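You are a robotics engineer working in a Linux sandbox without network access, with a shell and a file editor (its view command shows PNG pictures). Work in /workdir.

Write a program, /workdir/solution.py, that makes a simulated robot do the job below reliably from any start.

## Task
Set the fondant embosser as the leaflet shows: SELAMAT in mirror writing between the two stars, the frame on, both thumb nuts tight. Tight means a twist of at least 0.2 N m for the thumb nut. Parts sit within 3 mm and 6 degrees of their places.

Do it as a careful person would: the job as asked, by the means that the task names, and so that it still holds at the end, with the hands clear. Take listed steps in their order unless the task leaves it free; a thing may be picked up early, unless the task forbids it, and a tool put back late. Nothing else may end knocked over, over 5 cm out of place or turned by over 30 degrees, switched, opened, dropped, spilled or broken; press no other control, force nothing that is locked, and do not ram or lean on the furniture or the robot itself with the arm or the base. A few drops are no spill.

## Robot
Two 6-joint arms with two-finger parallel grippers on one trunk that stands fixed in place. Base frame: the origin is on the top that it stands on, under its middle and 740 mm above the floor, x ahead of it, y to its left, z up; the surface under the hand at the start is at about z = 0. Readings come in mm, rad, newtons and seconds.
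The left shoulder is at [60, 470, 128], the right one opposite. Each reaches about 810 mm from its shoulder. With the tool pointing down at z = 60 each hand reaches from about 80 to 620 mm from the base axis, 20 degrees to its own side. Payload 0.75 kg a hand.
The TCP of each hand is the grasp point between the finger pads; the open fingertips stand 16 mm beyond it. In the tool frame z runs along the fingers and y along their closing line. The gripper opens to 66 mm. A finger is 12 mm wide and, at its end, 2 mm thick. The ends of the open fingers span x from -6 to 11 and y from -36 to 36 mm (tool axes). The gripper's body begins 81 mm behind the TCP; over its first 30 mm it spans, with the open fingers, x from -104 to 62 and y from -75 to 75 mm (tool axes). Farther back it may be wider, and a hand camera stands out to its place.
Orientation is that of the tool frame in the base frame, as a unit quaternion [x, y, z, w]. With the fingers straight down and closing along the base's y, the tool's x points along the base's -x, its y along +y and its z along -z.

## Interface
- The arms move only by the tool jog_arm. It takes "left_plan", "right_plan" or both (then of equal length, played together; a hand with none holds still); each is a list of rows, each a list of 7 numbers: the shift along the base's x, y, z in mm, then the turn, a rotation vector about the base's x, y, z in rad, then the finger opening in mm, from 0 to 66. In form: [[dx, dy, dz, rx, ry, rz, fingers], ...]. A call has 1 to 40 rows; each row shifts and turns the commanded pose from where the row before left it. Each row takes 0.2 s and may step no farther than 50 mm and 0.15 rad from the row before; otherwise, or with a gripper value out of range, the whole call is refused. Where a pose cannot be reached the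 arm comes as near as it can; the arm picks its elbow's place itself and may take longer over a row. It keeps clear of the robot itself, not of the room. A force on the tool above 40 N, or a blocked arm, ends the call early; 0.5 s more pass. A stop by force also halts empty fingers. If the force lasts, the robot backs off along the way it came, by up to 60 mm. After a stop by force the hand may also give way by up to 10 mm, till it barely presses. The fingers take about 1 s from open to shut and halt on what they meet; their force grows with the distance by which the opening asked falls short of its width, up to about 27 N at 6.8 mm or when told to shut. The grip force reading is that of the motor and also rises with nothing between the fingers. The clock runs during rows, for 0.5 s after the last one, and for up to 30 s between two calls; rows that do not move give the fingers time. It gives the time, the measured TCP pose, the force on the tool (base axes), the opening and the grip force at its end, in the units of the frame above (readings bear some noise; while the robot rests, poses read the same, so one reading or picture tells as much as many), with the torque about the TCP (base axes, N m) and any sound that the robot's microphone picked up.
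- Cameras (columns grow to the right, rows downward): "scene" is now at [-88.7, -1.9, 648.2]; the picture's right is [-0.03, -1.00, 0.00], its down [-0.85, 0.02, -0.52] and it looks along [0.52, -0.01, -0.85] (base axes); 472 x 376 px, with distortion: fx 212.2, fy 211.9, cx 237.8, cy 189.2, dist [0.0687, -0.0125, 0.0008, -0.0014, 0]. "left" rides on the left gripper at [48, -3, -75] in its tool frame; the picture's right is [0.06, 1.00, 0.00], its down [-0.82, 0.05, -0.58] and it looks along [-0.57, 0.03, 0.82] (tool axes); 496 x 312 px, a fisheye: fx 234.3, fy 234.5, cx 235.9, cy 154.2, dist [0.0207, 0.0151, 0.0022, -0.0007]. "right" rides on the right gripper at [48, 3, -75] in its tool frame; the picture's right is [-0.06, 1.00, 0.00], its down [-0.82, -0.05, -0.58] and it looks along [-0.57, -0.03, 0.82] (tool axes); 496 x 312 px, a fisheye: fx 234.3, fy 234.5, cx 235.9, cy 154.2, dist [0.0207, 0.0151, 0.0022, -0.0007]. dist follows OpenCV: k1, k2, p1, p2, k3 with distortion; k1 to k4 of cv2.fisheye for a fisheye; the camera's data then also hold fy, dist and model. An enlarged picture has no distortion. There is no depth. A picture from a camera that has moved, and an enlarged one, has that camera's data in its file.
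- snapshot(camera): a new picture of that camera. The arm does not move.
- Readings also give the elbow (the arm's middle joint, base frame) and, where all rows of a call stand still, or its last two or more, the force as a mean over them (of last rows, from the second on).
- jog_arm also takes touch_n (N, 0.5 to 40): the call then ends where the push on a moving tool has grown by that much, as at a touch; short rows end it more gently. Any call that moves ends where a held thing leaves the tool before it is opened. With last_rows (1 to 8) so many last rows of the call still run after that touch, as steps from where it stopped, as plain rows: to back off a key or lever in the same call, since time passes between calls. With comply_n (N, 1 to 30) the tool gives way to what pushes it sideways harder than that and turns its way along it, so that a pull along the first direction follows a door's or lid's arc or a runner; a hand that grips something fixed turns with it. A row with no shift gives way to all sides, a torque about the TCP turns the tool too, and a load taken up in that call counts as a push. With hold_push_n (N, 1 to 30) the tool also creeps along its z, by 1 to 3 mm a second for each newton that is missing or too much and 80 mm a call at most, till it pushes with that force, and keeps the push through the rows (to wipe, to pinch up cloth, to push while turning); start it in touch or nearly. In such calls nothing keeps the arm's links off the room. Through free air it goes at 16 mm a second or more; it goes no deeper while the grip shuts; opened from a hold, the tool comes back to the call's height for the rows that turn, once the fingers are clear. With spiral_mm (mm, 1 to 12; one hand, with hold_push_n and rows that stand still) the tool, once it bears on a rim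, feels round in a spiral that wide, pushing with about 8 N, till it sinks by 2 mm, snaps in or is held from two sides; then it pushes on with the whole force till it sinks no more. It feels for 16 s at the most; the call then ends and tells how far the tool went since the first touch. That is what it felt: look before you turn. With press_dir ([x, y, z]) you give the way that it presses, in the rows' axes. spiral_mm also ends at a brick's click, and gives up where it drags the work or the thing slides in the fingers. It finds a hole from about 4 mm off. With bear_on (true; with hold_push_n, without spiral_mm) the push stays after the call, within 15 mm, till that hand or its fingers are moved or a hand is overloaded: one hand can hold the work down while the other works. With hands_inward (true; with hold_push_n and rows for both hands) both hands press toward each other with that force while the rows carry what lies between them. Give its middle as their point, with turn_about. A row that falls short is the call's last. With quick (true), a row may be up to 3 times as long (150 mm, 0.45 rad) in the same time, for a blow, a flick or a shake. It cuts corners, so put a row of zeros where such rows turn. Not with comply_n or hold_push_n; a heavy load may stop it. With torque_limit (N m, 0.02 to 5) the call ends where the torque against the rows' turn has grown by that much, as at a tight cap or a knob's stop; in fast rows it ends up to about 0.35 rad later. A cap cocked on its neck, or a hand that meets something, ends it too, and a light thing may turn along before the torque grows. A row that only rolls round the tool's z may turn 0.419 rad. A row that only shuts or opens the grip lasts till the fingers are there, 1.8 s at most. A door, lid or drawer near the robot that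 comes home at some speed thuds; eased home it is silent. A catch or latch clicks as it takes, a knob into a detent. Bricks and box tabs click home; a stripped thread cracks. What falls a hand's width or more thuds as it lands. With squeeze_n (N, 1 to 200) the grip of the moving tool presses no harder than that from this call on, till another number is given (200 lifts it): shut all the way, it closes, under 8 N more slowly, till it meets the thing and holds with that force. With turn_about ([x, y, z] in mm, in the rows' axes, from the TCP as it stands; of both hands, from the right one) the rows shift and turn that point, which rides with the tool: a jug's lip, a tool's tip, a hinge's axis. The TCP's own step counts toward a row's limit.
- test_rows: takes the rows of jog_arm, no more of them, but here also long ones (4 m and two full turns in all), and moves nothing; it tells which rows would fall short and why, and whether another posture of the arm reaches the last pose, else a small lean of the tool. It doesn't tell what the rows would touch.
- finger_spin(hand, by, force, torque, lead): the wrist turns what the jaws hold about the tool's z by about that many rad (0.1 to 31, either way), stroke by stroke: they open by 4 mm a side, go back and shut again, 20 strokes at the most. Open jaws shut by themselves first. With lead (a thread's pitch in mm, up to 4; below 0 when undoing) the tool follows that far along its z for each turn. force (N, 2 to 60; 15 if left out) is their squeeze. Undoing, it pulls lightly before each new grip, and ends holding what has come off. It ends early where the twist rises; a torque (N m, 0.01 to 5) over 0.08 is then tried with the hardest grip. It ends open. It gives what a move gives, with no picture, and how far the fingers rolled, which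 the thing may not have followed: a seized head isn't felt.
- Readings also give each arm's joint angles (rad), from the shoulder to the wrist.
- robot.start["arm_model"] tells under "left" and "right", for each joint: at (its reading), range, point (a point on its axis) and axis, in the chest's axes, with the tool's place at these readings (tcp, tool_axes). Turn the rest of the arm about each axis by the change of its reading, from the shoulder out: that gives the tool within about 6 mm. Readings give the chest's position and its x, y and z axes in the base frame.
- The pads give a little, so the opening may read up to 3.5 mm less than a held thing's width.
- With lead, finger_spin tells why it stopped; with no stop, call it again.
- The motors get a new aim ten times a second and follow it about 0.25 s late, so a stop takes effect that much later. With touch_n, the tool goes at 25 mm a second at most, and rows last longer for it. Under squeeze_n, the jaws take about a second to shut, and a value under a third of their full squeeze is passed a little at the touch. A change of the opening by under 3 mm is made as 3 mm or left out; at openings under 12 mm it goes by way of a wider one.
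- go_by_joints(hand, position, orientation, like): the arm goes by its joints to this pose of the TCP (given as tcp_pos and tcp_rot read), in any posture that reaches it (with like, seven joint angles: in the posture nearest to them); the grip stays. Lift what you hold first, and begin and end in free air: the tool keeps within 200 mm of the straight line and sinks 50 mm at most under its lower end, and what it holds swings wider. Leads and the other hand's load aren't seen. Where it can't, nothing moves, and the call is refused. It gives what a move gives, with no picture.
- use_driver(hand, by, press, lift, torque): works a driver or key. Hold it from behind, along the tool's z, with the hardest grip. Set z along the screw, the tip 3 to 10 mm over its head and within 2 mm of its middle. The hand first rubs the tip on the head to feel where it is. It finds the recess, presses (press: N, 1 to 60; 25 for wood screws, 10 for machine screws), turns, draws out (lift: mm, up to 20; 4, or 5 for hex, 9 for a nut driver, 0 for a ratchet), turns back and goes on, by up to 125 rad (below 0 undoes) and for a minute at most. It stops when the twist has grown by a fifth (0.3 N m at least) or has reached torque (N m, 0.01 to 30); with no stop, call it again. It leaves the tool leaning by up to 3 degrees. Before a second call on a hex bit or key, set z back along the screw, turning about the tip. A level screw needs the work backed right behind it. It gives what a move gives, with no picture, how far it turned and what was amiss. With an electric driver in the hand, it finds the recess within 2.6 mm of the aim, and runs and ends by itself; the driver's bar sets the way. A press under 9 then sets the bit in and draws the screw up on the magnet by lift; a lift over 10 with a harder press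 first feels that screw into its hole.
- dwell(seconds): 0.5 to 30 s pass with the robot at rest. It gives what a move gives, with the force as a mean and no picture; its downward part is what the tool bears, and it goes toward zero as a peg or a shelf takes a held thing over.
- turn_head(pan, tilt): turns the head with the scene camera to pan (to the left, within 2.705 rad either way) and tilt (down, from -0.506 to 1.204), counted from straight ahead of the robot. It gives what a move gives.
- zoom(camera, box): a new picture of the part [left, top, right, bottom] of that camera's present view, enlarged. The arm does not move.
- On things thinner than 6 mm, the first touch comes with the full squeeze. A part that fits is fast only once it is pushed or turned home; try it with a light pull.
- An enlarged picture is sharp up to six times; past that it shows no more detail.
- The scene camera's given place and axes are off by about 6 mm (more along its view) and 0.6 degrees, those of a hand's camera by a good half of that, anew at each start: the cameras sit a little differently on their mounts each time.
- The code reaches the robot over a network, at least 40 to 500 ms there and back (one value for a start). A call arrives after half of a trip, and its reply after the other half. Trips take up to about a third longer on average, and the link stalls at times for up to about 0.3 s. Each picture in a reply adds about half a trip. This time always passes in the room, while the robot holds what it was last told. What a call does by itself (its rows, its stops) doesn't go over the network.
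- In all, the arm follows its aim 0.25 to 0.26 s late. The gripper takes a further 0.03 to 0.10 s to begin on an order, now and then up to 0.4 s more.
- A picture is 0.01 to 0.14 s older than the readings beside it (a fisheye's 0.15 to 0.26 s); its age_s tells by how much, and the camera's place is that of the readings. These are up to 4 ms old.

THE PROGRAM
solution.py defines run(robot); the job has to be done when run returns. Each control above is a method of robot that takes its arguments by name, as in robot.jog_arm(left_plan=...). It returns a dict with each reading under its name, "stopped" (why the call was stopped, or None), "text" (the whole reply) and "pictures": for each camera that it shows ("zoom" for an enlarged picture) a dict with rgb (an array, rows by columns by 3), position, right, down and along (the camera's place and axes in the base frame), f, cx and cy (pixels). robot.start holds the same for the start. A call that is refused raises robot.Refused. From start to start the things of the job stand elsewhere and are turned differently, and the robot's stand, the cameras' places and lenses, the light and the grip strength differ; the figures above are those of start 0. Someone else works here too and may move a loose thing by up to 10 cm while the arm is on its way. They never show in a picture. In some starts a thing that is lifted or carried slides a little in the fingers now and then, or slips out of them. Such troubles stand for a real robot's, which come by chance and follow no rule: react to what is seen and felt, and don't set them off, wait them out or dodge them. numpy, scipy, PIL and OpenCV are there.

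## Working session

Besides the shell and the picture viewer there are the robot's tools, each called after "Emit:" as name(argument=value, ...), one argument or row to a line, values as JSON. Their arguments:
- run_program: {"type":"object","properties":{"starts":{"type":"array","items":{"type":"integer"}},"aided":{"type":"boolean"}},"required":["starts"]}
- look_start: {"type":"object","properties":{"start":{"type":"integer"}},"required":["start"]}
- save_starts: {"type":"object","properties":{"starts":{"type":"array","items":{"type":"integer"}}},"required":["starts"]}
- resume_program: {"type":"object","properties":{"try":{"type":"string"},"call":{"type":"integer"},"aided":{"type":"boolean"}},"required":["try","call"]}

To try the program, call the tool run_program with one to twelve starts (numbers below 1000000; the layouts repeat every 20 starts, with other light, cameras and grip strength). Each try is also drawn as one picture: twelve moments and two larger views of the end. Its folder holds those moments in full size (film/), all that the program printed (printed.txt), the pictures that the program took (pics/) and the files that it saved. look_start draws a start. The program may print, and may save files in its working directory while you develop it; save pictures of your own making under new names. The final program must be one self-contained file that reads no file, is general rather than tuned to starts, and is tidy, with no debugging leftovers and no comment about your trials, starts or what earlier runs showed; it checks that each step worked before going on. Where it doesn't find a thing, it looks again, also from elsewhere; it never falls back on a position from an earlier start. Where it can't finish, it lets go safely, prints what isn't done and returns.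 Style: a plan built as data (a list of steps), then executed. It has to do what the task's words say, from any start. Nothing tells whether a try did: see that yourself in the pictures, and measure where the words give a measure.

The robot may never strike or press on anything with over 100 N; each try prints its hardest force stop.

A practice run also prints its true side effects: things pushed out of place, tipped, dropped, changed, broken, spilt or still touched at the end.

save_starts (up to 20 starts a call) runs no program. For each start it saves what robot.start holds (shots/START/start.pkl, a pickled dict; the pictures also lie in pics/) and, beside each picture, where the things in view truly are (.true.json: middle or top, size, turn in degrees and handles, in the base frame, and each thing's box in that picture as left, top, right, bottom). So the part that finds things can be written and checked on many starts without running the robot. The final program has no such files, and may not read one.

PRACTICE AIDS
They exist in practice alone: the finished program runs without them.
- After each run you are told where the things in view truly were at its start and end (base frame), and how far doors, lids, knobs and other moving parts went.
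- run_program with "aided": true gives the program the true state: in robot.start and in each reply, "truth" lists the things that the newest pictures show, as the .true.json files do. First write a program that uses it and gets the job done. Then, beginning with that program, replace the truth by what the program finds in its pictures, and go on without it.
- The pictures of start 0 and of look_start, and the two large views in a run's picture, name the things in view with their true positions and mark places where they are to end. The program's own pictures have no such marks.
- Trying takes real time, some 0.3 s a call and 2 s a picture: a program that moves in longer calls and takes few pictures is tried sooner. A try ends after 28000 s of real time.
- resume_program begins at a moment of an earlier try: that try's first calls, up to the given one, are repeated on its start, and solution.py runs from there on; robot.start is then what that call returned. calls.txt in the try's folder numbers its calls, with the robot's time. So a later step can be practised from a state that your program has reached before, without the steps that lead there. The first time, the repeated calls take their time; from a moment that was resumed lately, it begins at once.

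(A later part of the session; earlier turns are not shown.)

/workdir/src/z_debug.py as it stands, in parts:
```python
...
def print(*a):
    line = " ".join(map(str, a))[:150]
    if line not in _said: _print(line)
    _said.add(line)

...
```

```bash
cd /workdir && cat src/d_arm.py
```

```text
# ---------------------------------------------------------------- an arm with soft joints and untrue readings

JOINTS = [0, 1, 3, 4, 5, 6]
SHOULDER, ELBOW, WRIST, ROLL = 1, 2, 4, 5
PLAY = np.array([2.3, 0, 5, 1.1, 2.3, 2.2]) / 1000
SCATTER = np.array([1.5, 2.5, 3.5, 1.8, 2.5, 2.2]) / 1000
SAG = np.r_[0, 0, -7, 0, 0, 0, 4.6e-5, 2.5e-5, 4.5e-5, np.zeros(6)]
SAG_COV = np.diag(np.square(np.r_[2, 2, 5, 0.02, 0.02, 0.01, 5e-6, 5e-6, 5e-6, SCATTER]))
FAULT_COV = np.diag(np.square([6, 6, 2] + [0.04] * 6 + [1.5] * 3 + [0.007] * 3))
WOBBLE = spread(0.7, 0.7, 0.005, 0.005)
WIDE_BOX = [106, 50, 366, 230]


class Trouble(Exception):
    """A step did not go as planned."""


class Arm:
    """Moves one hand and keeps track of where it truly is.

    Each joint comes to rest short of its aim, so the aim is given a lead. The lead is learnt on the way; it is made
    of an offset of the commanded pose, the sag of shoulder and elbow, friction, and a rest that changes with posture.
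    The readings are off by a fault: a shift of the base, an offset of each joint, a shift and turn of the tool.
    The fault is learnt from sights of the bed.
    """

    def __init__(self, robot, side):
        start = robot.start
        model = start["arm_model"][side]
        chest = pose(np.array(start["chest axes"]).T, start["chest position"])
        self.robot, self.side, self.lens = robot, side, start["pictures"][side]
        self.zero, self.limits = np.array(model["at"])[JOINTS], np.array(model["range"])[JOINTS]
        self.pivots = apply(chest, model["point"])[JOINTS]
        self.axes = unit(np.array(model["axis"])[JOINTS] @ chest[:3, :3].T)
        self.end = chest @ pose(Rotation.from_matrix(np.array(model["tool_axes"]).T).as_matrix(), model["tcp"])
        self.handed = np.sign(self.axes[ROLL] @ self.end[:3, 2])
        self.fault, self.fault_cov, self.sights, self.mount = np.zeros(15), FAULT_COV, [], np.eye(4)
        self.read(start)
        self.aim, self.sag, self.sag_cov, self.opening = self.q, SAG, SAG_COV, 66.0
        self.eye, self.mishaps = inv(self.model(self.q)[0]) @ camera_pose(self.lens), []

    # kinematics

    def model(self, q):
        """The tool's pose at these joint angles, and its step for a turn of each joint."""
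        R, at, axes, pivots = np.eye(3), np.zeros(3), [], []
        for axis, pivot, angle in zip(self.axes, self.pivots, q - self.zero):
            axes.append(R @ axis)
            pivots.append(R @ pivot + at)
            R = R @ turn(axis * angle)
            at = pivots[-1] - R @ pivot
        T = pose(R, at) @ self.end
        return T, np.hstack([np.cross(axes, T[:3, 3] - pivots), axes]).T

    def solve(self, T, q):
        for _ in range(25):
            here, moves = self.model(q)
            change = np.linalg.lstsq(moves, step_between(here, T), rcond=None)[0]
            q = q + change / max(1, np.abs(change).max() / 0.5)
            if np.abs(change).max() < 1e-5:
                return q
        return None

    def tool_at(self, q):
        T = self.model(q + self.fault[3:9])[0] @ pose(turn(self.fault[12:]), self.fault[9:12])
        return moved(T, self.fault[:3])

    @property
    def tool(self):
        return self.tool_at(self.q)

    def joints_for(self, T, near=None):
        """The joint readings at which the tool truly has this pose, or None if it is out of reach."""
        T = moved(T, -self.fault[:3]) @ inv(pose(turn(self.fault[12:]), self.fault[9:12]))
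        if near is None:
            out, now = T[:3, 3] - 200 * T[:3, 2] - self.pivots[0], self.pivots[4] - self.pivots[0]
            near = np.array([self.zero[0] + self.axes[0, 2] * wrap(np.arctan2(*out[1::-1]) - np.arctan2(*now[1::-1])),
                             0.2, 1.25, 0, 1.7, 0])
            near[5] = yaw_of(inv(self.model(near)[0]) @ T)
        q = self.solve(T, near)
        if q is None:
            return None
        q = wrap(q - self.fault[3:9])
        if self.leeway(q) < -0.04 or q[ELBOW] < 0.25 or q[WRIST] < 0.15:
            return None
        return np.clip(q, *(self.limits + (0.04, -0.04)).T)

    def leeway(self, q):
        return min((q - self.limits[:, 0]).min(), (self.limits[:, 1] - q).min())

    def foot_gap(self, q, points):
        """How far these points of the hand keep from the arm's own foot and column."""
        points = apply(self.model(q)[0], points)
        return np.min(np.linalg.norm((points - self.pivots[0])[:, :2], axis=1) - np.where(points[:, 2] < 80, 128, 42))

    # learning the fault

    def fault_moves(self, q):
        T, moves = self.model(q + self.fault[3:9])
        return np.hstack([np.eye(6)[:, :3], moves, np.kron(np.eye(2), T[:3, :3])])

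    def doubt(self, point):
        """How far a thing at this point may seem to be off, seen from the hand."""
        moves = self.fault_moves(self.q)
        return carried(2 * (moves @ self.fault_cov @ moves.T + WOBBLE), point - self.tool[:3, 3])

    def learn(self, fit, true_pose):
        lever = self.tool[:3, 3] - fit.pose[:3, 3]
        seen_from = true_pose @ inv(fit.pose) @ self.tool
        self.sights = [s for s in self.sights if np.abs(s[0] - self.q).max() > 0.06]
        self.sights.append((self.q, seen_from, np.linalg.inv(carried(fit.cov, lever) + WOBBLE)))
        for _ in range(3):
            known = np.linalg.inv(FAULT_COV)
            pull = -known @ self.fault
            for q, tool, weight in self.sights:
                moves = self.fault_moves(q)
                known = known + moves.T @ weight @ moves
                pull = pull + moves.T @ weight @ step_between(self.tool_at(q), tool)
            self.fault_cov = np.linalg.inv(known)
            self.fault = self.fault + self.fault_cov @ pull

    # looking

    def look(self, points=None):
        """An enlarged picture of the points, or else of all round the fingertips."""
        box = WIDE_BOX
        if points is not None:
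            box = zoom_box(self.lens, apply(inv(self.tool @ self.mount @ self.eye), points), 110)
        picture = self.robot.zoom(camera=self.side, box=box)["pictures"]["zoom"]
        return View(picture, self.tool @ self.mount @ inv(self.model(self.q)[0]) @ camera_pose(picture))

    def fingers(self):
        return [apply(self.tool, finger) for finger in finger_points(self.width + 1.5, (-1, 16, 40, 70))]

    def find_fingertips(self, view):
        """Tells from the fingertips in the picture how the camera sits on the hand."""
        fit = view.fit(fingertip_shape(self.width), self.tool, spread(4.5, 5, 0.004, 0.005), 16)
        note("tips", self.side, fit.share, step_between(self.tool, fit.pose))  # DBG
        if fit.share > 0.76:
            self.mount = inv(fit.pose) @ self.tool @ self.mount
        return fit.share > 0.76

    # moving

    def read(self, reply):
        q = np.array(reply[f"{self.side}_joint angles"])[JOINTS]
        T, moves = self.model(q)
        self.q = q + np.linalg.pinv(moves[:3]) @ (reply[f"{self.side}_tcp_pos"] - T[:3, 3])
        self.width, self.twist = reply[f"{self.side}_gripper_width"], -T[:3, 2] @ reply[f"{self.side}_wrist_torque"]

    def jog(self, rows, **limits):
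        """Plays the rows. After a stop, or a row out of reach, the aim is no longer where it was sent."""
        reply = self.robot.jog_arm(**{f"{self.side}_plan": rows}, **limits)
        self.read(reply)
        if reply["stopped"] or "out of reach" in reply["text"]:
            self.aim, self.sag, self.sag_cov = self.q, np.r_[np.zeros(6), self.sag[6:]], SAG_COV
        return reply

    def send(self, aims, rest=2):
        rows, last = [], self.model(self.aim)[0]
        for T in (self.model(q)[0] for q in aims):
            step, last = step_between(last, T), T
            parts = 1 + int(max(norm(step[:3]) / 48, norm(step[3:]) / 0.145))
            rows += [[*(step / parts).tolist(), self.opening]] * parts
        rows += [[0.0] * 6 + [self.opening]] * rest
        self.aim = aims[-1] if len(aims) else self.aim
        for first in range(0, len(rows), 40):
            reply = self.jog(rows[first:first + 40])
            if reply["stopped"]:
                raise Trouble(f"the {self.side} arm stopped: {reply['stopped']}")

    def lead_terms(self, q, way):
        """How each unknown adds to the lead of joints that have come to q this way (1 or -1 for each)."""
        T, moves = self.model(q)
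        lever = moves[2] - 100 * np.cross(moves[3:].T, T[:3, 2])[:, 2]
        offset = np.linalg.pinv(moves)
        return np.c_[offset[:, :3], offset[:, 3:] @ T[:3, :3], np.diag(lever)[:, 1:3],
                     np.diag(way * np.abs(lever))[:, SHOULDER], np.eye(6)]

    def follow(self, path, free=True):
        """Takes the joints along the path. In free air, where they come to rest tells more about their lead."""
        kept = np.r_[np.ones(9), np.full(6, np.exp(-0.1 - norm(path[-1] - self.q) / 0.5))]
        self.sag, self.sag_cov = kept * self.sag, np.outer(kept, kept) * self.sag_cov + (1 - kept ** 2) * SAG_COV
        before = self.q  # DBG
        mark, lead, way, aims = self.q, self.aim - self.q, np.zeros(6), []
        for q in path:
            going = np.abs(q - mark) > 0.0003
            way, mark = np.where(going, np.sign(q - mark), way), np.where(going, q, mark)
            aims.append(q + np.where(way != 0, self.lead_terms(q, way) @ self.sag + way * PLAY, lead))
        if len(aims) == 1:
            aims = [self.aim + part * (aims[0] - self.aim) for part in (0.55, 0.85, 1)]
        self.send(aims)
        record("move", self.side, before, path[-1], way, self.aim, self.q, self.sag, len(path), free)  # DBG
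        if free and norm(step_between(self.tool, self.tool_at(path[-1])) * (1, 1, 1, 150, 150, 150)) > 25:
            raise Trouble(f"the {self.side} arm fell short of its place")
        if free:
            terms = self.lead_terms(path[-1], way)[way != 0]
            doubt = terms @ self.sag_cov @ terms.T + np.diag(SCATTER[way != 0] ** 2)
            gain = self.sag_cov @ terms.T @ np.linalg.inv(doubt)
            self.sag = self.sag + gain @ (path[-1] - self.q)[way != 0]
            self.sag_cov = self.sag_cov - gain @ terms @ self.sag_cov

    def line(self, start, T, stride):
        """Joint angles that take the tool from the start angles to the pose, or near it, in a straight line."""
        near = start if np.abs(step_between(self.tool_at(start), T)[3:]).max() < 0.5 else None
        for _ in range(12):
            goal = self.joints_for(T, near)
            if goal is not None:
                break
            T = moved(T, 4 * unit((self.pivots[0] - T[:3, 3]) * (1, 1, 0)))
        else:
            raise Trouble(f"the {self.side} arm can't reach its place")
        origin = self.tool_at(start)[:3, 3]
        count = 1 + int(1.5 * max(norm(T[:3, 3] - origin) / stride, np.abs(goal - start).max() / 0.16))
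        path = []
        for t in (0.5 - 0.5 * np.cos(np.pi * (k + 1) / count) for k in range(count)):
            blend = start + t * (goal - start)
            q = self.joints_for(pose(self.tool_at(blend)[:3, :3], origin + t * (T[:3, 3] - origin)), blend)
            path.append(blend if q is None else q)
        return path

    def goto(self, *poses, stride=40, free=True):
        path = [self.q]
        for T in poses:
            path += self.line(path[-1], T, stride)
        self.follow(path[1:], free)

    def settle(self, goal, part, slack, above=0.0, tries=7):
        """Nudges the part (a pose in the tool's axes) to where the shoulder alone would lower it onto the goal.

        A joint that moves lands a little off, so only those are moved that gain more than they scatter.
        The slack is what is good enough: sideways, in height, in tilt and in yaw.
        """
        weights = 1 / np.array(slack)[[0, 0, 1, 2, 2, 3]]
        for attempt in range(tries):
            here = self.tool @ part
            moves = self.model(self.q + self.fault[3:9])[1]
            moves[:3] += np.cross(moves[3:].T, here[:3, 3] - self.tool[:3, 3]).T
            miss, options = step_between(here, goal), []
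            for chosen in itertools.product((0, 1), repeat=5):
                used = np.insert(chosen, SHOULDER, 1).astype(bool)
                A = weights[:, None] * moves * used
                change = np.linalg.lstsq(A, weights * miss, rcond=None)[0] * used
                left = norm(weights * miss - A @ change)
                options.append((left ** 2 + 0.5 * np.sum(np.delete(A * SCATTER, SHOULDER, 1) ** 2), left, change))
            change = np.zeros(6) if options[0][1] < 1 else min(options[1:], key=lambda option: option[0])[2]
            change[SHOULDER] = 0
            rise = miss[2] + above - moves[2] @ change
            if abs(rise) > slack[1] * (1 + attempt / 4):
                change[SHOULDER] = rise / moves[2, SHOULDER]
            if not change.any():
                break
            self.follow([self.q + change])
        note("  settle", attempt, options[0][1], step_between(self.tool @ part, goal))  # DBG

    def lower(self, depth):
        """Lowers the tool with the shoulder alone; what it meets on the way is pressed only lightly."""
        change = np.eye(6)[SHOULDER] * -depth / self.model(self.q)[1][2, SHOULDER]
        count = 3 + int(abs(depth) / 3)
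        self.follow([self.q + change * (k + 1) / count for k in range(count)], free=False)

    def touch_down(self):
        self.jog([[0.0, 0.0, -8.0, 0.0, 0.0, 0.0, self.opening]] * 20, touch_n=15)

    def wiggle_to(self, T, radius=1.4):
        """Goes slowly to the pose in small circles, so that the load doesn't stay caught on an edge."""
        path = np.array(self.line(self.q, T, 0.6))
        levers = np.linalg.norm(self.model(self.q)[1][:2, [0, WRIST]], axis=0)
        angles = np.arange(len(path) - 3)[:, None] - (0, np.pi / 2)
        path[:-3, [0, WRIST]] += radius * np.sin(angles) / levers
        self.follow(path, free=False)

    def relax(self):
        """Takes friction's part out of the shoulder's lead, so that the arm won't creep while the wrist rolls."""
        aim = self.aim.copy()
        aim[SHOULDER] = self.q[SHOULDER] + self.lead_terms(self.q, np.zeros(6))[SHOULDER] @ self.sag
        self.send([aim], rest=0)

    @property
    def rolled(self):
        """The angle that the wrist is sent to, counted the way that a nut in the fingers tightens."""
        return self.handed * self.aim[ROLL]

    def roll(self, angle, rows=14, rest=0, **limits):
        """Rolls the wrist to this angle, and tells whether a rising twist stopped it.
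        The commanded pose turns about its axis without the offset, so that the other joints stand still."""
        T, change = self.model(self.aim)[0], angle - self.rolled
        axis = T[:3, :3] @ turn(-self.sag[3:6]) @ Z
        self.aim = self.solve(moved(T, (0, 0, 0, *axis * change)), self.aim + self.handed * change * np.eye(6)[ROLL])
        plan = [[0.0, 0.0, 0.0, *(axis * change / rows).tolist(), self.opening]] * rows
        plan += [[0.0] * 6 + [self.opening]] * rest
        reply = self.jog(plan, **limits)
        note("  roll", self.rolled, self.tool[:3, 3], self.width, reply[f"{self.side}_finger_force"], self.twist, [(t["centre"], t["yaw"]) for t in reply.get("truth", []) if "nut" in t["name"] and norm(t["centre"] - self.tool[:3, 3]) < 50])  # DBG
        if reply["stopped"] and "torque" not in reply["stopped"]:
            raise Trouble(f"the {self.side} arm stopped: {reply['stopped']}")
        return bool(reply["stopped"])

    def twist_home(self, wanted):
        """Rolls on in small steps till the twist has grown to what is wanted or the fingers slip; gives the twist."""
        twist, peak, stalls, width = 0, 0, 0, self.width
        for _ in range(14):
            self.roll(self.rolled + 0.04, 2, rest=4)
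            steady, twist = (twist + self.twist) / 2, self.twist
            peak, stalls = max(peak, steady), stalls + 1 if peak > max(steady, 0.6 * wanted) else 0
            if peak > wanted or stalls > 2 or self.width < width - 0.9:
                break
        return peak

    @property
    def holding(self):
        return self.opening == 0 and self.width > 6

    def grip(self, opening):
        self.opening = float(opening)
        self.send([], rest=3)
```

```bash
cd /workdir && ls runs/044_start117/film && python3 -c "
from PIL import Image
im=Image.open('runs/044_start117/film.png'); print(im.size)"
```

```text
00_0s.png
01_64s.png
02_104s.png
03_178s.png
04_262s.png
05_419s.png
06_579s.png
07_825s.png
08_977s.png
09_1203s.png
10_1359s.png
11_1506s.png
(1280, 1000)
```

View /workdir/runs/044_start117/film.png

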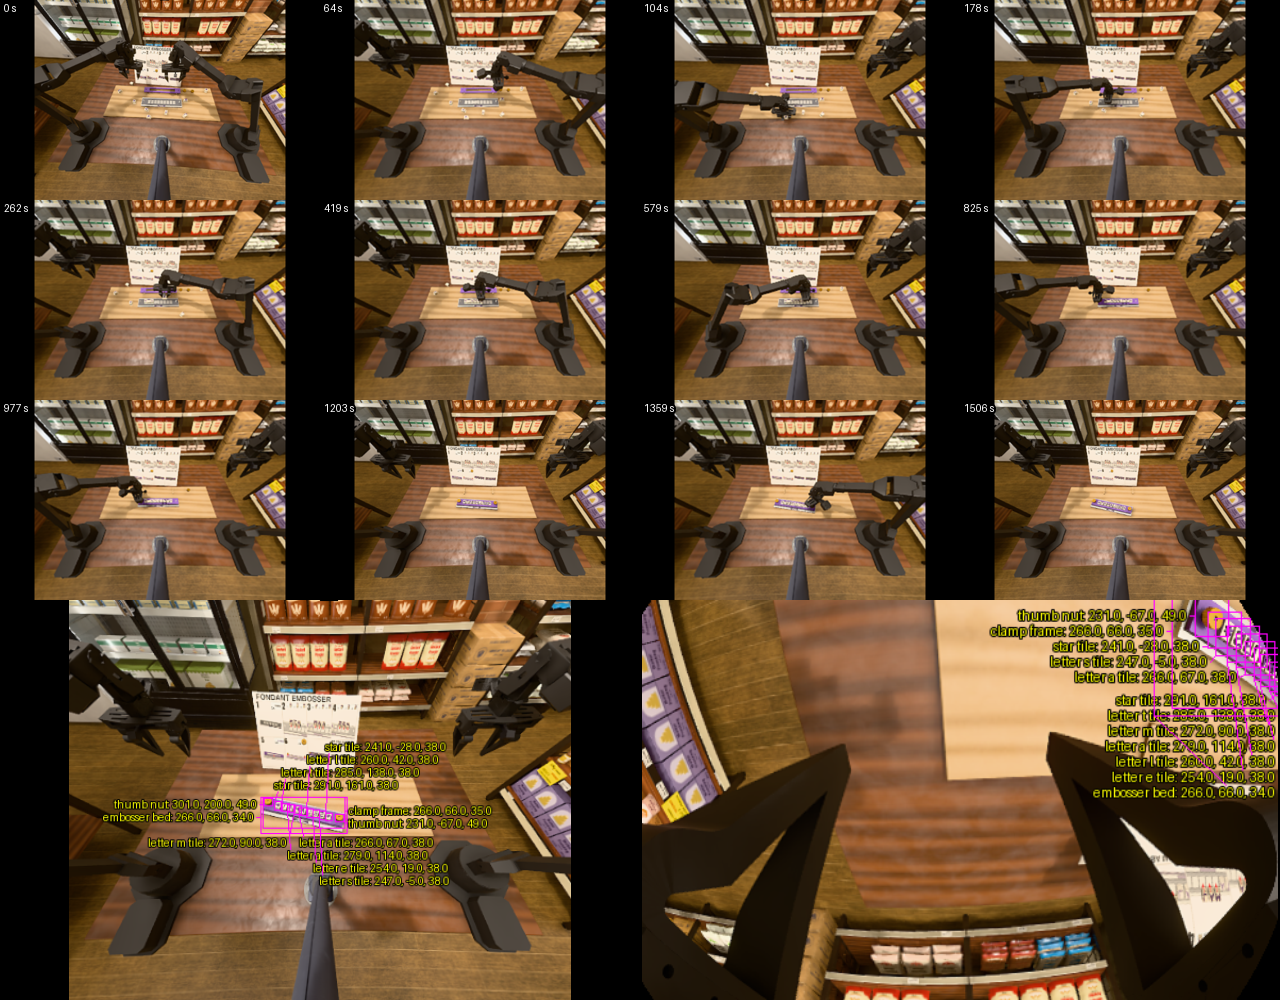

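```bash
cd /workdir && cat src/a_geom.py src/e_world.py
```

```text
"""Sets the fondant embosser: nine tiles in the leaflet's order, the clamp frame, both thumb nuts.

Lengths are in mm and angles in rad. A pose is a 4 x 4 matrix.
"""
import collections
import copy
import functools
import itertools

import cv2
import numpy as np
from scipy.spatial.transform import Rotation

X, Y, Z = np.eye(3)


# ---------------------------------------------------------------- geometry

def turn(vector):
    return cv2.Rodrigues(np.array(vector, float))[0]


def turn_of(matrix):
    return Rotation.from_matrix(matrix[:3, :3]).as_rotvec()


def pose(axes=None, at=(0, 0, 0)):
    T = np.eye(4)
    if axes is not None:
        T[:3, :3] = axes
    T[:3, 3] = at
    return T


def flat(x, y, z, yaw=0.0):
    return pose(turn(yaw * Z), (x, y, z))


def inv(T):
    return pose(T[:3, :3].T, -T[:3, :3].T @ T[:3, 3])


def apply(T, points):
    return np.asarray(points, float) @ T[:3, :3].T + T[:3, 3]


def moved(T, step):
    """The pose shifted by step[:3] and turned about its own origin by step[3:], in the outer axes."""
    step = np.r_[step, np.zeros(6 - len(step))]
    return pose(turn(step[3:]) @ T[:3, :3], T[:3, 3] + step[:3])


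def raised(T, height):
    return moved(T, (0, 0, height))


def step_between(A, B):
    return np.r_[B[:3, 3] - A[:3, 3], turn_of(B[:3, :3] @ A[:3, :3].T)]


def norm(v):
    return float(np.linalg.norm(v))


def unit(v):
    return np.asarray(v, float) / np.linalg.norm(v, axis=-1, keepdims=True)


def wrap(angle):
    return (angle + np.pi) % (2 * np.pi) - np.pi


def yaw_of(T):
    return float(np.arctan2(T[1, 0] - T[0, 1], T[0, 0] + T[1, 1]))


def corners(box):
    return np.array(list(itertools.product(*zip(*box))), float)


def spread(shift, rise, tilt, yaw):
    """The covariance of a step, from how far a pose may be off sideways, up, in tilt and in yaw."""
    return np.diag(np.square([shift, shift, rise, tilt, tilt, yaw]))


def carried(cov, lever):
    """The covariance of a step, taken over to a point that lies by the lever from the first."""
    A = np.eye(6)
    A[:3, 3:] = np.cross(np.eye(3), lever).T
    return A @ cov @ A.T


def box_gap(points, box):
    """How far each point lies outside the box (low corner, high corner); below 0 inside it."""
    out = np.maximum(np.subtract(box[0], points), np.subtract(points, box[1]))
    return np.linalg.norm(np.maximum(out, 0), axis=-1) + np.minimum(out.max(-1), 0)


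def ray_hits_box(eye, points, box, margin=0.2):
    """Which of the points the box hides from the eye."""
    ray = points - eye
    ray = np.where(np.abs(ray) < 1e-9, 1e-9, ray)
    a, b = (np.add(box[0], margin) - eye) / ray, (np.subtract(box[1], margin) - eye) / ray
    enter, leave = np.minimum(a, b).max(1), np.maximum(a, b).min(1)
    return (enter < leave) & (enter < 1) & (leave > 0)
# ---------------------------------------------------------------- what stands where

BOARD = ((-150, -420, 0), (150, 420, BOARD_TOP))
FRAME_REST = ((66, -124, BOARD_TOP), (134, 124, BOARD_TOP + 10))
RESTS = [((66, y - 5, BOARD_TOP), (134, y + 5, BOARD_TOP + 10)) for y in (-118, 118)]
BED = [((-40, -160, 0), (40, 160, POCKET_FLOOR)), ((-28.5, -156, 0), (28.5, 156, PLATE_TOP)),
       *[((-4, y - 4, 0), (4, y + 4, STUD_TOP)) for y in (-STUD_Y, STUD_Y)]]
SEATED_TILE = [((-13, -12.5, 0), (13, 12.5, BODY_TOP)), ((-10.5, -10, 0), (10.5, 10, GLYPH_TOP))]
LEAFLET = ((0, -218, 0), (100, 218, 285))
TABLE = ((-2000, -2000, -50), (2000, 2000, 0))
TRUNK = [((-90, -30, 0), (30, 30, 700)), ((-60, -60, 0), (60, 60, 12))]

SURE, FROM_AFAR = spread(1.5, 1.5, 0.015, 0.02), spread(3, 3, 0.06, 0.06)

# A seat's pose is in the bed's axes. Above it lie the rim on which a part lands if it misses, the height from which
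# it is lined up, and the height at which it may be let go. The slack is how well it has to be lined up.
Seat = collections.namedtuple("Seat", "name kind pose rim hover home slack")
TILE_SEATS = [Seat(f"the {glyph} in pocket {k + 1}", glyph, flat(0, (4 - k) * PITCH, POCKET_FLOOR),
                   PLATE_TOP - POCKET_FLOOR, 27, 2.2, (0.4, 1.5, 0.02, 0.01)) for k, glyph in enumerate(ROW)]
FRAME_SEAT = Seat("the frame", "frame", flat(0, 0, FRAME_LEVEL), STUD_TOP - FRAME_LEVEL, 14, 4,
                  (0.5, 1.5, 0.008, 0.003))
NUT_SEATS = [Seat(f"the {side} thumb nut", "nut", flat(0, y, NUT_LEVEL), STUD_TOP - NUT_LEVEL, 14, 12,
                  (0.5, 1.5, 0.015, 0.1)) for side, y in (("left", STUD_Y), ("right", -STUD_Y))]
SEATS = [*TILE_SEATS, FRAME_SEAT, *NUT_SEATS]


class Thing:
    """A tile (its kind is its glyph, or "?" while that can't be read), the frame or a nut."""

    def __init__(self, kind, T, doubt=SURE):
        self.kind, self.pose, self.doubt = kind, T, doubt

    @property
    def shape(self):
        return SHAPES[self.kind]

    @property
    def blocks(self):
        return [(self.pose, box) for box in (self.shape.boxes if self.kind == "frame" else [self.shape.bounds])]


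def twins(kind):
    """The turns that leave a part looking the same."""
    count = 12 if kind == "nut" else 2 if kind in ("S", "*", "?", "frame") else 1
    return [flat(0, 0, 0, 2 * np.pi * k / count) for k in range(count)]


def offset_from(goal, thing):
    """The step from the goal to the thing, leaving out turns that make no difference."""
    step = min((step_between(goal @ twin, thing.pose) for twin in twins(thing.kind)), key=lambda s: norm(s[3:]))
    return step - np.r_[0, 0, 0, goal[:3, 2]] * (goal[:3, 2] @ step[3:]) * (thing.kind == "nut")


def gap_to(obstacles, points):
    poses, boxes = obstacles
    return box_gap((points - poses[:, None, :3, 3]) @ poses[:, :3, :3], (boxes[:, :1], boxes[:, 1:])).min()


def sole(kind, T):
    """The height of the lowest corner of a part with this pose."""
    return apply(T, corners(SHAPES[kind].bounds))[:, 2].min()


def squaring(T, normal):
    """The turn that lays the nearest face of a part with this pose flat against a plane."""
    face = T[:3, np.abs(normal @ T[:3, :3]).argmax()]
    return np.cross(face, normal) * np.sign(face @ normal)


def fallen(kind, T, level):
    """The pose of a part that has fallen back onto its lowest face, at this level."""
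    T = moved(T, (0, 0, 0, *squaring(T, Z)))
    return raised(T, level - sole(kind, T))


class World:
    def __init__(self, feet):
        self.bed = self.board = self.leaflet = None
        self.feet, self.things = feet, []

    def on_table(self, points):
        """Which points lie on the table round the board, and off the arms' feet."""
        off_feet = [np.linalg.norm((points - foot)[:, :2], axis=1) > 115 for foot in self.feet]
        return np.all(off_feet, 0) & (np.abs(apply(inv(self.board), points)[:, 1]) < 530)

    def level(self, x, y):
        """The height of what lies under this place."""
        return BOARD_TOP * (box_gap(apply(inv(self.board), (x, y, 1)), BOARD) < 0) + PLATE_TOP * self.over_bed(x, y)

    def over_bed(self, x, y, margin=0):
        return box_gap(apply(inv(self.bed), (x, y, BOARD_TOP + 1)), SHAPES["bed"].bounds) < margin

    def lacking(self):
        """How many parts of each kind are yet to be found; a tile that can't be read stands for any."""
        lack = collections.Counter(seat.kind for seat in SEATS)
        lack.subtract(thing.kind for thing in self.things)
        lack["?"] += sum(lack[glyph] for glyph in GLYPHS)
        return lack

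    def rename(self, thing, glyph):
        """If that makes one too many of the glyph, another tile was misread from afar."""
        thing.kind = glyph
        for other in self.things:
            if other is not thing and other.kind == glyph and other.doubt is not SURE and self.lacking()[glyph] < 0:
                other.kind = "?"

    def at_seat(self, seat):
        """The part that a hand has seen in the seat, if it is the right one. A nut may be anywhere on its stud."""
        aside, above = {"nut": (6, 10), "frame": (6, 2.2)}.get(seat.kind, (2.5, 2.2))
        for thing in (thing for thing in self.things if thing.kind == seat.kind and thing.doubt is SURE):
            off = offset_from(self.bed @ seat.pose, thing)
            if norm(off[:2]) < aside and off[2] < above and norm(off[3:]) < 0.09:
                return thing
        return None

    def seated(self):
        return [thing for thing in map(self.at_seat, SEATS) if thing is not None]

    def move_bed(self, T):
        """The bed lies loose; what sits on it goes with it."""
        bed = flat(*T[:2, 3], BOARD_TOP, yaw_of(T))
        for thing in self.seated():
            thing.pose = bed @ inv(self.bed) @ thing.pose
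        self.bed = bed

    def bed_now(self):
        """The bed's shape with as much of the assembly as is on it, and the parts that this shape includes."""
        tiles, frame = [self.at_seat(seat) for seat in TILE_SEATS], self.at_seat(FRAME_SEAT)
        if not all(tiles):
            return SHAPES["bed"], []
        return (SHAPES["full bed"], tiles + [frame]) if frame else (SHAPES["set bed"], tiles)

    def next_part(self, seat):
        """The part to be dealt with next for this seat: one astray on the bed, the uppermost first, one that fits,
        or one yet unread."""
        seated, goal = self.seated(), self.bed @ seat.pose
        loose = sorted((t for t in self.things if t not in seated), key=lambda t: norm(t.pose[:3, 3] - goal[:3, 3]))
        astray = sorted((t for t in loose if self.over_bed(*t.pose[:2, 3], 5)), key=lambda t: -t.pose[2, 3])
        fitting = [t for kind in (seat.kind, "?") for t in loose if t.kind == kind]
        return next(iter(astray + fitting), None)

    def clamped(self, thing):
        """Whether a part that comes later in the assembly holds this one down."""
        later = {"nut": [], "frame": NUT_SEATS}.get(thing.kind, [FRAME_SEAT, *NUT_SEATS])
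        return any(map(self.at_seat, later)) and self.over_bed(*thing.pose[:2, 3]) and thing.pose[2, 3] < 38

    def resting(self, shape, T, eye):
        """The pose shifted along the line of sight from the eye, to the farthest place where there is room for it,
        but not through the board."""
        shifts = np.arange(-40, 70, 0.5)[:, None] * unit(eye - T[:3, 3])
        points = apply(T, shape.edges[::2, :3]) + shifts[:, None]
        gaps = np.array(list(map(functools.partial(gap_to, self.obstacles()), points)))
        soles = np.c_[points.mean(1)[:, :2], points[..., 2].min(1) + 2]
        sunk = np.cumsum(box_gap(apply(inv(self.board), soles[::-1]), BOARD) < 0)[::-1] > 0
        return moved(T, shifts[np.argmax((gaps > -2) & ~sunk)] + 2.2 * unit(eye - T[:3, 3]))

    def covers(self, thing):
        """What may hide a part of the thing."""
        return self.blocks(thing) + [(self.bed, box) for box in SHAPES["bed"].boxes[1:]]

    def blocks(self, *but):
        return [block for thing in self.things if thing not in but for block in thing.blocks]

    def obstacles(self, but=None):
        """An array of poses and one of boxes."""
        fixed = [(np.eye(4), box) for box in [TABLE, *TRUNK]] + [(self.board, box) for box in [BOARD, *RESTS]]
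        fixed += [(self.bed, box) for box in BED] + [(self.leaflet, LEAFLET)] * (self.leaflet is not None)
        row = [tile for tile in map(self.at_seat, TILE_SEATS) if tile not in (None, but)]
        loose = [(tile.pose, box) for tile in row for box in SEATED_TILE] + self.blocks(but, *row)
        return [np.array(column, float) for column in zip(*fixed, *loose)]

    def free_spots(self, but, arms):
        """Level places with room round them: two that all the arms reach well, and one near each arm."""
        if but.kind == "frame":
            return [apply(self.board, np.mean(FRAME_REST, 0)) + 5 * Z]
        grid = np.array([(x, y, self.level(x, y) + 6) for x in range(120, 440, 10) for y in range(-300, 301, 10)])
        blocks = [(np.eye(4), TRUNK[1]), (self.board, FRAME_REST), (self.bed, SHAPES["bed"].bounds), *self.blocks(but)]
        room = np.min([box_gap(apply(inv(T), grid), box) for T, box in blocks], 0)
        rim = np.abs(apply(inv(self.board), grid)[:, :2]) - BOARD[1][:2]
        comfort = np.minimum(np.minimum(room, np.abs(rim.max(1)) + 6), 42) - 8 * (grid[:, 2] < BOARD_TOP)
        reach = [np.linalg.norm(grid[:, :2] - arm.pivots[0][:2], axis=1) for arm in arms]
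        strains = [np.maximum(np.max(reach, 0) - 500, 0) / 4] * 2 + [np.abs(r - 380) / 10 for r in reach]
        spots = []
        for strain in strains:
            best = np.argmax(comfort - strain)
            if comfort[best] > 20:
                spots.append(grid[best] - 6 * Z)
            comfort[np.linalg.norm(grid - grid[best], axis=1) < 35] = 0
        return spots


# ---------------------------------------------------------------- how to hold a part, and by which way to bring it

Grasp = collections.namedtuple("Grasp", "pose width cost")
Leg = collections.namedtuple("Leg", "arm grasp start end last")

DOWN = np.diag([-1.0, 1, -1])
HAND = np.array(list(itertools.product((-104, -50, 0, 62), (-75, -38, 0, 38, 75), (-81, -111, -150))), float)
SPARE_OPENING, CLEAR_HEIGHT = 12, 90


def grasps_of(kind):
    """Each grasp leans about the closing line; its pose is the tool's in the part's axes. A tile is held by the ends
    of its body, by the ends of its foot, by its sides, or by its top and bottom. The frame is held across its width,
    deep between the fingers where there is room below it, or else by one rail."""
    def grasp(yaw, lean, height, beyond, aside, width, cost, tilt=0):
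        hand = pose(turn(tilt * X) @ turn(yaw * Z) @ turn(np.radians(lean) * Y) @ DOWN, height * Z)
        return Grasp(hand @ pose(at=(-aside, 0, beyond - 16)), width, cost)

    ends = (np.pi / 2, -np.pi / 2)
    if kind == "frame":
        across = [grasp(yaw, lean, 4.5, beyond, 3.5, 52, cost + abs(lean) / 8)
                  for yaw in ends for lean in range(-18, 19, 6) for beyond, cost in ((7.5, 0), (2.7, 5))]
        rail = [grasp(yaw, lean, 0, beyond, 3.5, 12, cost)
                for yaw in ends for lean in (0, -15, 15) for beyond, cost in ((5.5, 3), (3, 7))]
        return across + [held._replace(pose=pose(turn(roll * Y), (x, 0, 4)) @ held.pose, cost=held.cost + 4 * abs(roll))
                         for held in rail for x in (-20, 20) for roll in (0, -0.35, 0.35)]
    above, below = ([s * lean for lean in leans for s in (-1, 1)] for leans in ((25, 40, 50, 65), (90, 115, 135, 165)))
    if kind == "nut":
        return ([grasp(0, 0, 14, 6.5, 0, 27, 0)]
                + [grasp(yaw, lean, 14, 5, 3, 27, 1) for yaw in ends for lean in above]
                + [grasp(yaw, lean, 11.5, 4.5, 3, 27, 1) for yaw in ends for lean in below])
    return ([grasp(yaw, lean, 14, 6, 2.5, 26, abs(lean) / 8) for yaw in ends for lean in (0, -10, 10)]
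            + [grasp(yaw, lean, 15, 4.5, 3, 26, 1) for yaw in ends for lean in above]
            + [grasp(yaw, lean, 17, 4, 3, 26, 1.5) for yaw in ends for lean in (-90, 90)]
            + [grasp(yaw, lean, 3, 4.5, 3, 34, 1.5) for yaw in ends for lean in below]
            + [grasp(yaw, lean, 12, 4.5, 3, 20, 3) for yaw in (0, np.pi) for lean in (0, *above, *below)]
            + [grasp(yaw, 0, 12, 4.5, 3, 23.5, 6, tilt) for yaw in (0, np.pi) for tilt in ends])


def aloft(tool):
    """The pose straight above, at which the hand and its load clear all that lies on the table."""
    return raised(tool, max(25, CLEAR_HEIGHT - tool[2, 3], 75 - apply(tool, HAND)[:, 2].min()))


def way_out(tool):
    """The steepest direction in which the open fingers leave what lies between them."""
    return unit(Z - tool[2, 1] * tool[:3, 1])


def strain_of(arm, grasp, T, obstacles):
    """How awkward it is to hold a part in this pose, the more so if that went wrong before; None if the arm can't."""
    tool = T @ grasp.pose
    tilt = np.arccos(np.clip(-tool[2, 2], -1, 1))
    if tilt > 0.9 or norm((tool[:3, 3] - 200 * tool[:3, 2] - arm.pivots[0])[:2]) > 620:
        return None
    hand = gap_to(obstacles, apply(tool, HAND))
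    q = arm.joints_for(tool) if hand > 10 else None
    above = None if q is None else arm.joints_for(aloft(tool), q)
    if above is None:
        return None
    elbow, wrist = np.minimum(q, above)[[ELBOW, WRIST]]
    if elbow < 0.55 or wrist < 0.35 or min(arm.leeway(q), arm.leeway(above)) < 0.15:
        return None
    fingers = np.vstack(finger_points(grasp.width) + finger_points(grasp.width + SPARE_OPENING))
    gap = gap_to(obstacles, np.vstack([apply(tool, fingers) + out * way_out(tool) for out in (0, 10, 20)]))
    foot = arm.foot_gap(q, np.vstack([HAND, fingers]))
    if gap < -0.5 or foot < -12:
        return None
    mishaps = sum(norm(step_between(tool, other) / (30, 30, 150, 0.2, 0.2, 0.2)) < 1 for other in arm.mishaps)
    return (2 * tilt + max(0, 3 - gap) + max(0, 35 - hand) / 8 + 8 * max(0, 0.85 - elbow) + 4 * max(0, 0.6 - wrist)
            + 3 * max(0, abs(q[ROLL]) - 2.5) + max(0, 10 - foot) / 2 + 3 * mishaps)


def rests_of(world, arms, thing):
    """The poses in which a part may be put down on the way: upright, on one of its sides, or as it lies now."""
    spots = world.free_spots(thing, arms)
    if thing.kind == "frame":
        return [flat(*spot, yaw_of(world.board) + yaw) for spot in spots for yaw in (0, np.pi)]
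    stances = [turn(k * np.pi / 2 * X) for k in (0, -1, 1)]
    if max(stance[2] @ thing.pose[2, :3] for stance in stances) < 0.6:
        stances.append(thing.pose[:3, :3])
    rests = []
    for stance in stances:
        points = corners(thing.shape.bounds) @ stance.T
        laid = pose(stance, -np.r_[points.mean(0)[:2], points[:, 2].min()])
        rests += [flat(*spot, k * np.pi / 4) @ laid for spot in spots for k in range(8)]
    return rests


def tipped(rest, grasp, kind, angle):
    """The rest pose tipped about the closing line, onto an edge from which the part falls back by itself."""
    T = moved(rest, np.r_[0, 0, 0, angle * (rest @ grasp.pose)[:3, 1]])
    return raised(T, sole(kind, rest) - sole(kind, T))


def first_leg(world, arms, thing, goal):
    """The first leg of the easiest way that takes the thing to the goal, or with no goal, to stand upright.
    None if there is no way."""
    obstacles, rests = world.obstacles(thing), rests_of(world, arms, thing)
    holds = list(itertools.product(arms, grasps_of(thing.kind)))

    def swing(end):
        return norm(step_between(thing.pose, end)[3:]) * {"frame": 10, "nut": 0}.get(thing.kind, 0.1)

    def blindness(grasp, end):
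        """The hand's camera should look toward the bed's middle, so that much of the bed shows."""
        inward = (world.bed - end)[:2, 3]
        return (norm(inward) + inward @ (end @ grasp.pose)[:2, 0]) / 92

    def strains(T):
        found = {k: strain_of(arm, grasp, T, obstacles) for k, (arm, grasp) in enumerate(holds)}
        return {k: strain + holds[k][1].cost for k, strain in found.items() if strain is not None}

    @functools.cache
    def putting(k, index):
        (arm, grasp), rest = holds[k], rests[index]
        upright = rest[2, 2] > 0.9 and grasp.width == 26
        angles = (0, -0.2, 0.2, -0.36, 0.36) if upright and grasp.pose[2, 2] > -0.9 else (0,)
        ends = [(tipped(rest, grasp, thing.kind, angle), 4 * abs(angle)) for angle in angles]
        found = [(strain_of(arm, grasp, end, obstacles), extra + swing(end), end) for end, extra in ends]
        return min(((s + extra, end) for s, extra, end in found if s is not None), key=lambda f: f[0], default=None)

    def onward(k, strain, end, last):
        """The cost of the way that goes on with this hold to the end, and that way's first leg."""
        cost, leg = reached[k]
        return cost + strain, leg._replace(end=end, last=last) if leg.end is None else leg

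    taking, finishes, reached = functools.cache(lambda index: strains(rests[index])), [], {}
    for end in [] if goal is None else [goal @ twin for twin in twins(thing.kind)]:
        finishes += [(k, strain + swing(end) + blindness(holds[k][1], end), end)
                     for k, strain in strains(raised(end, 3)).items()
                     if holds[k][1].pose[2, 2] < -0.95 and holds[k][1].width > 20]
    for start in [thing.pose @ twin for twin in twins("nut")] if thing.kind == "nut" else [thing.pose]:
        for k, strain in strains(start).items():
            if k not in reached or strain < reached[k][0]:
                reached[k] = strain, Leg(*holds[k], start, None, False)
    for _ in range(4):
        ways = [onward(k, strain, end, True) for k, strain, end in finishes if k in reached]
        further = dict(reached)
        for index, rest in enumerate([] if ways else rests):
            puts = [onward(k, *putting(k, index), False) for k in reached if putting(k, index)]
            if not puts:
                continue
            cost, leg = min(puts, key=lambda put: put[0])
            if goal is None and rest[2, 2] > 0.9:
                ways.append((cost, leg))
            for k, strain in taking(index).items():
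                if k not in further or cost + strain + 10 < further[k][0]:
                    further[k] = cost + strain + 10, leg
        if ways:
            return min(ways, key=lambda way: way[0])[1]
        reached = further
    return None
```

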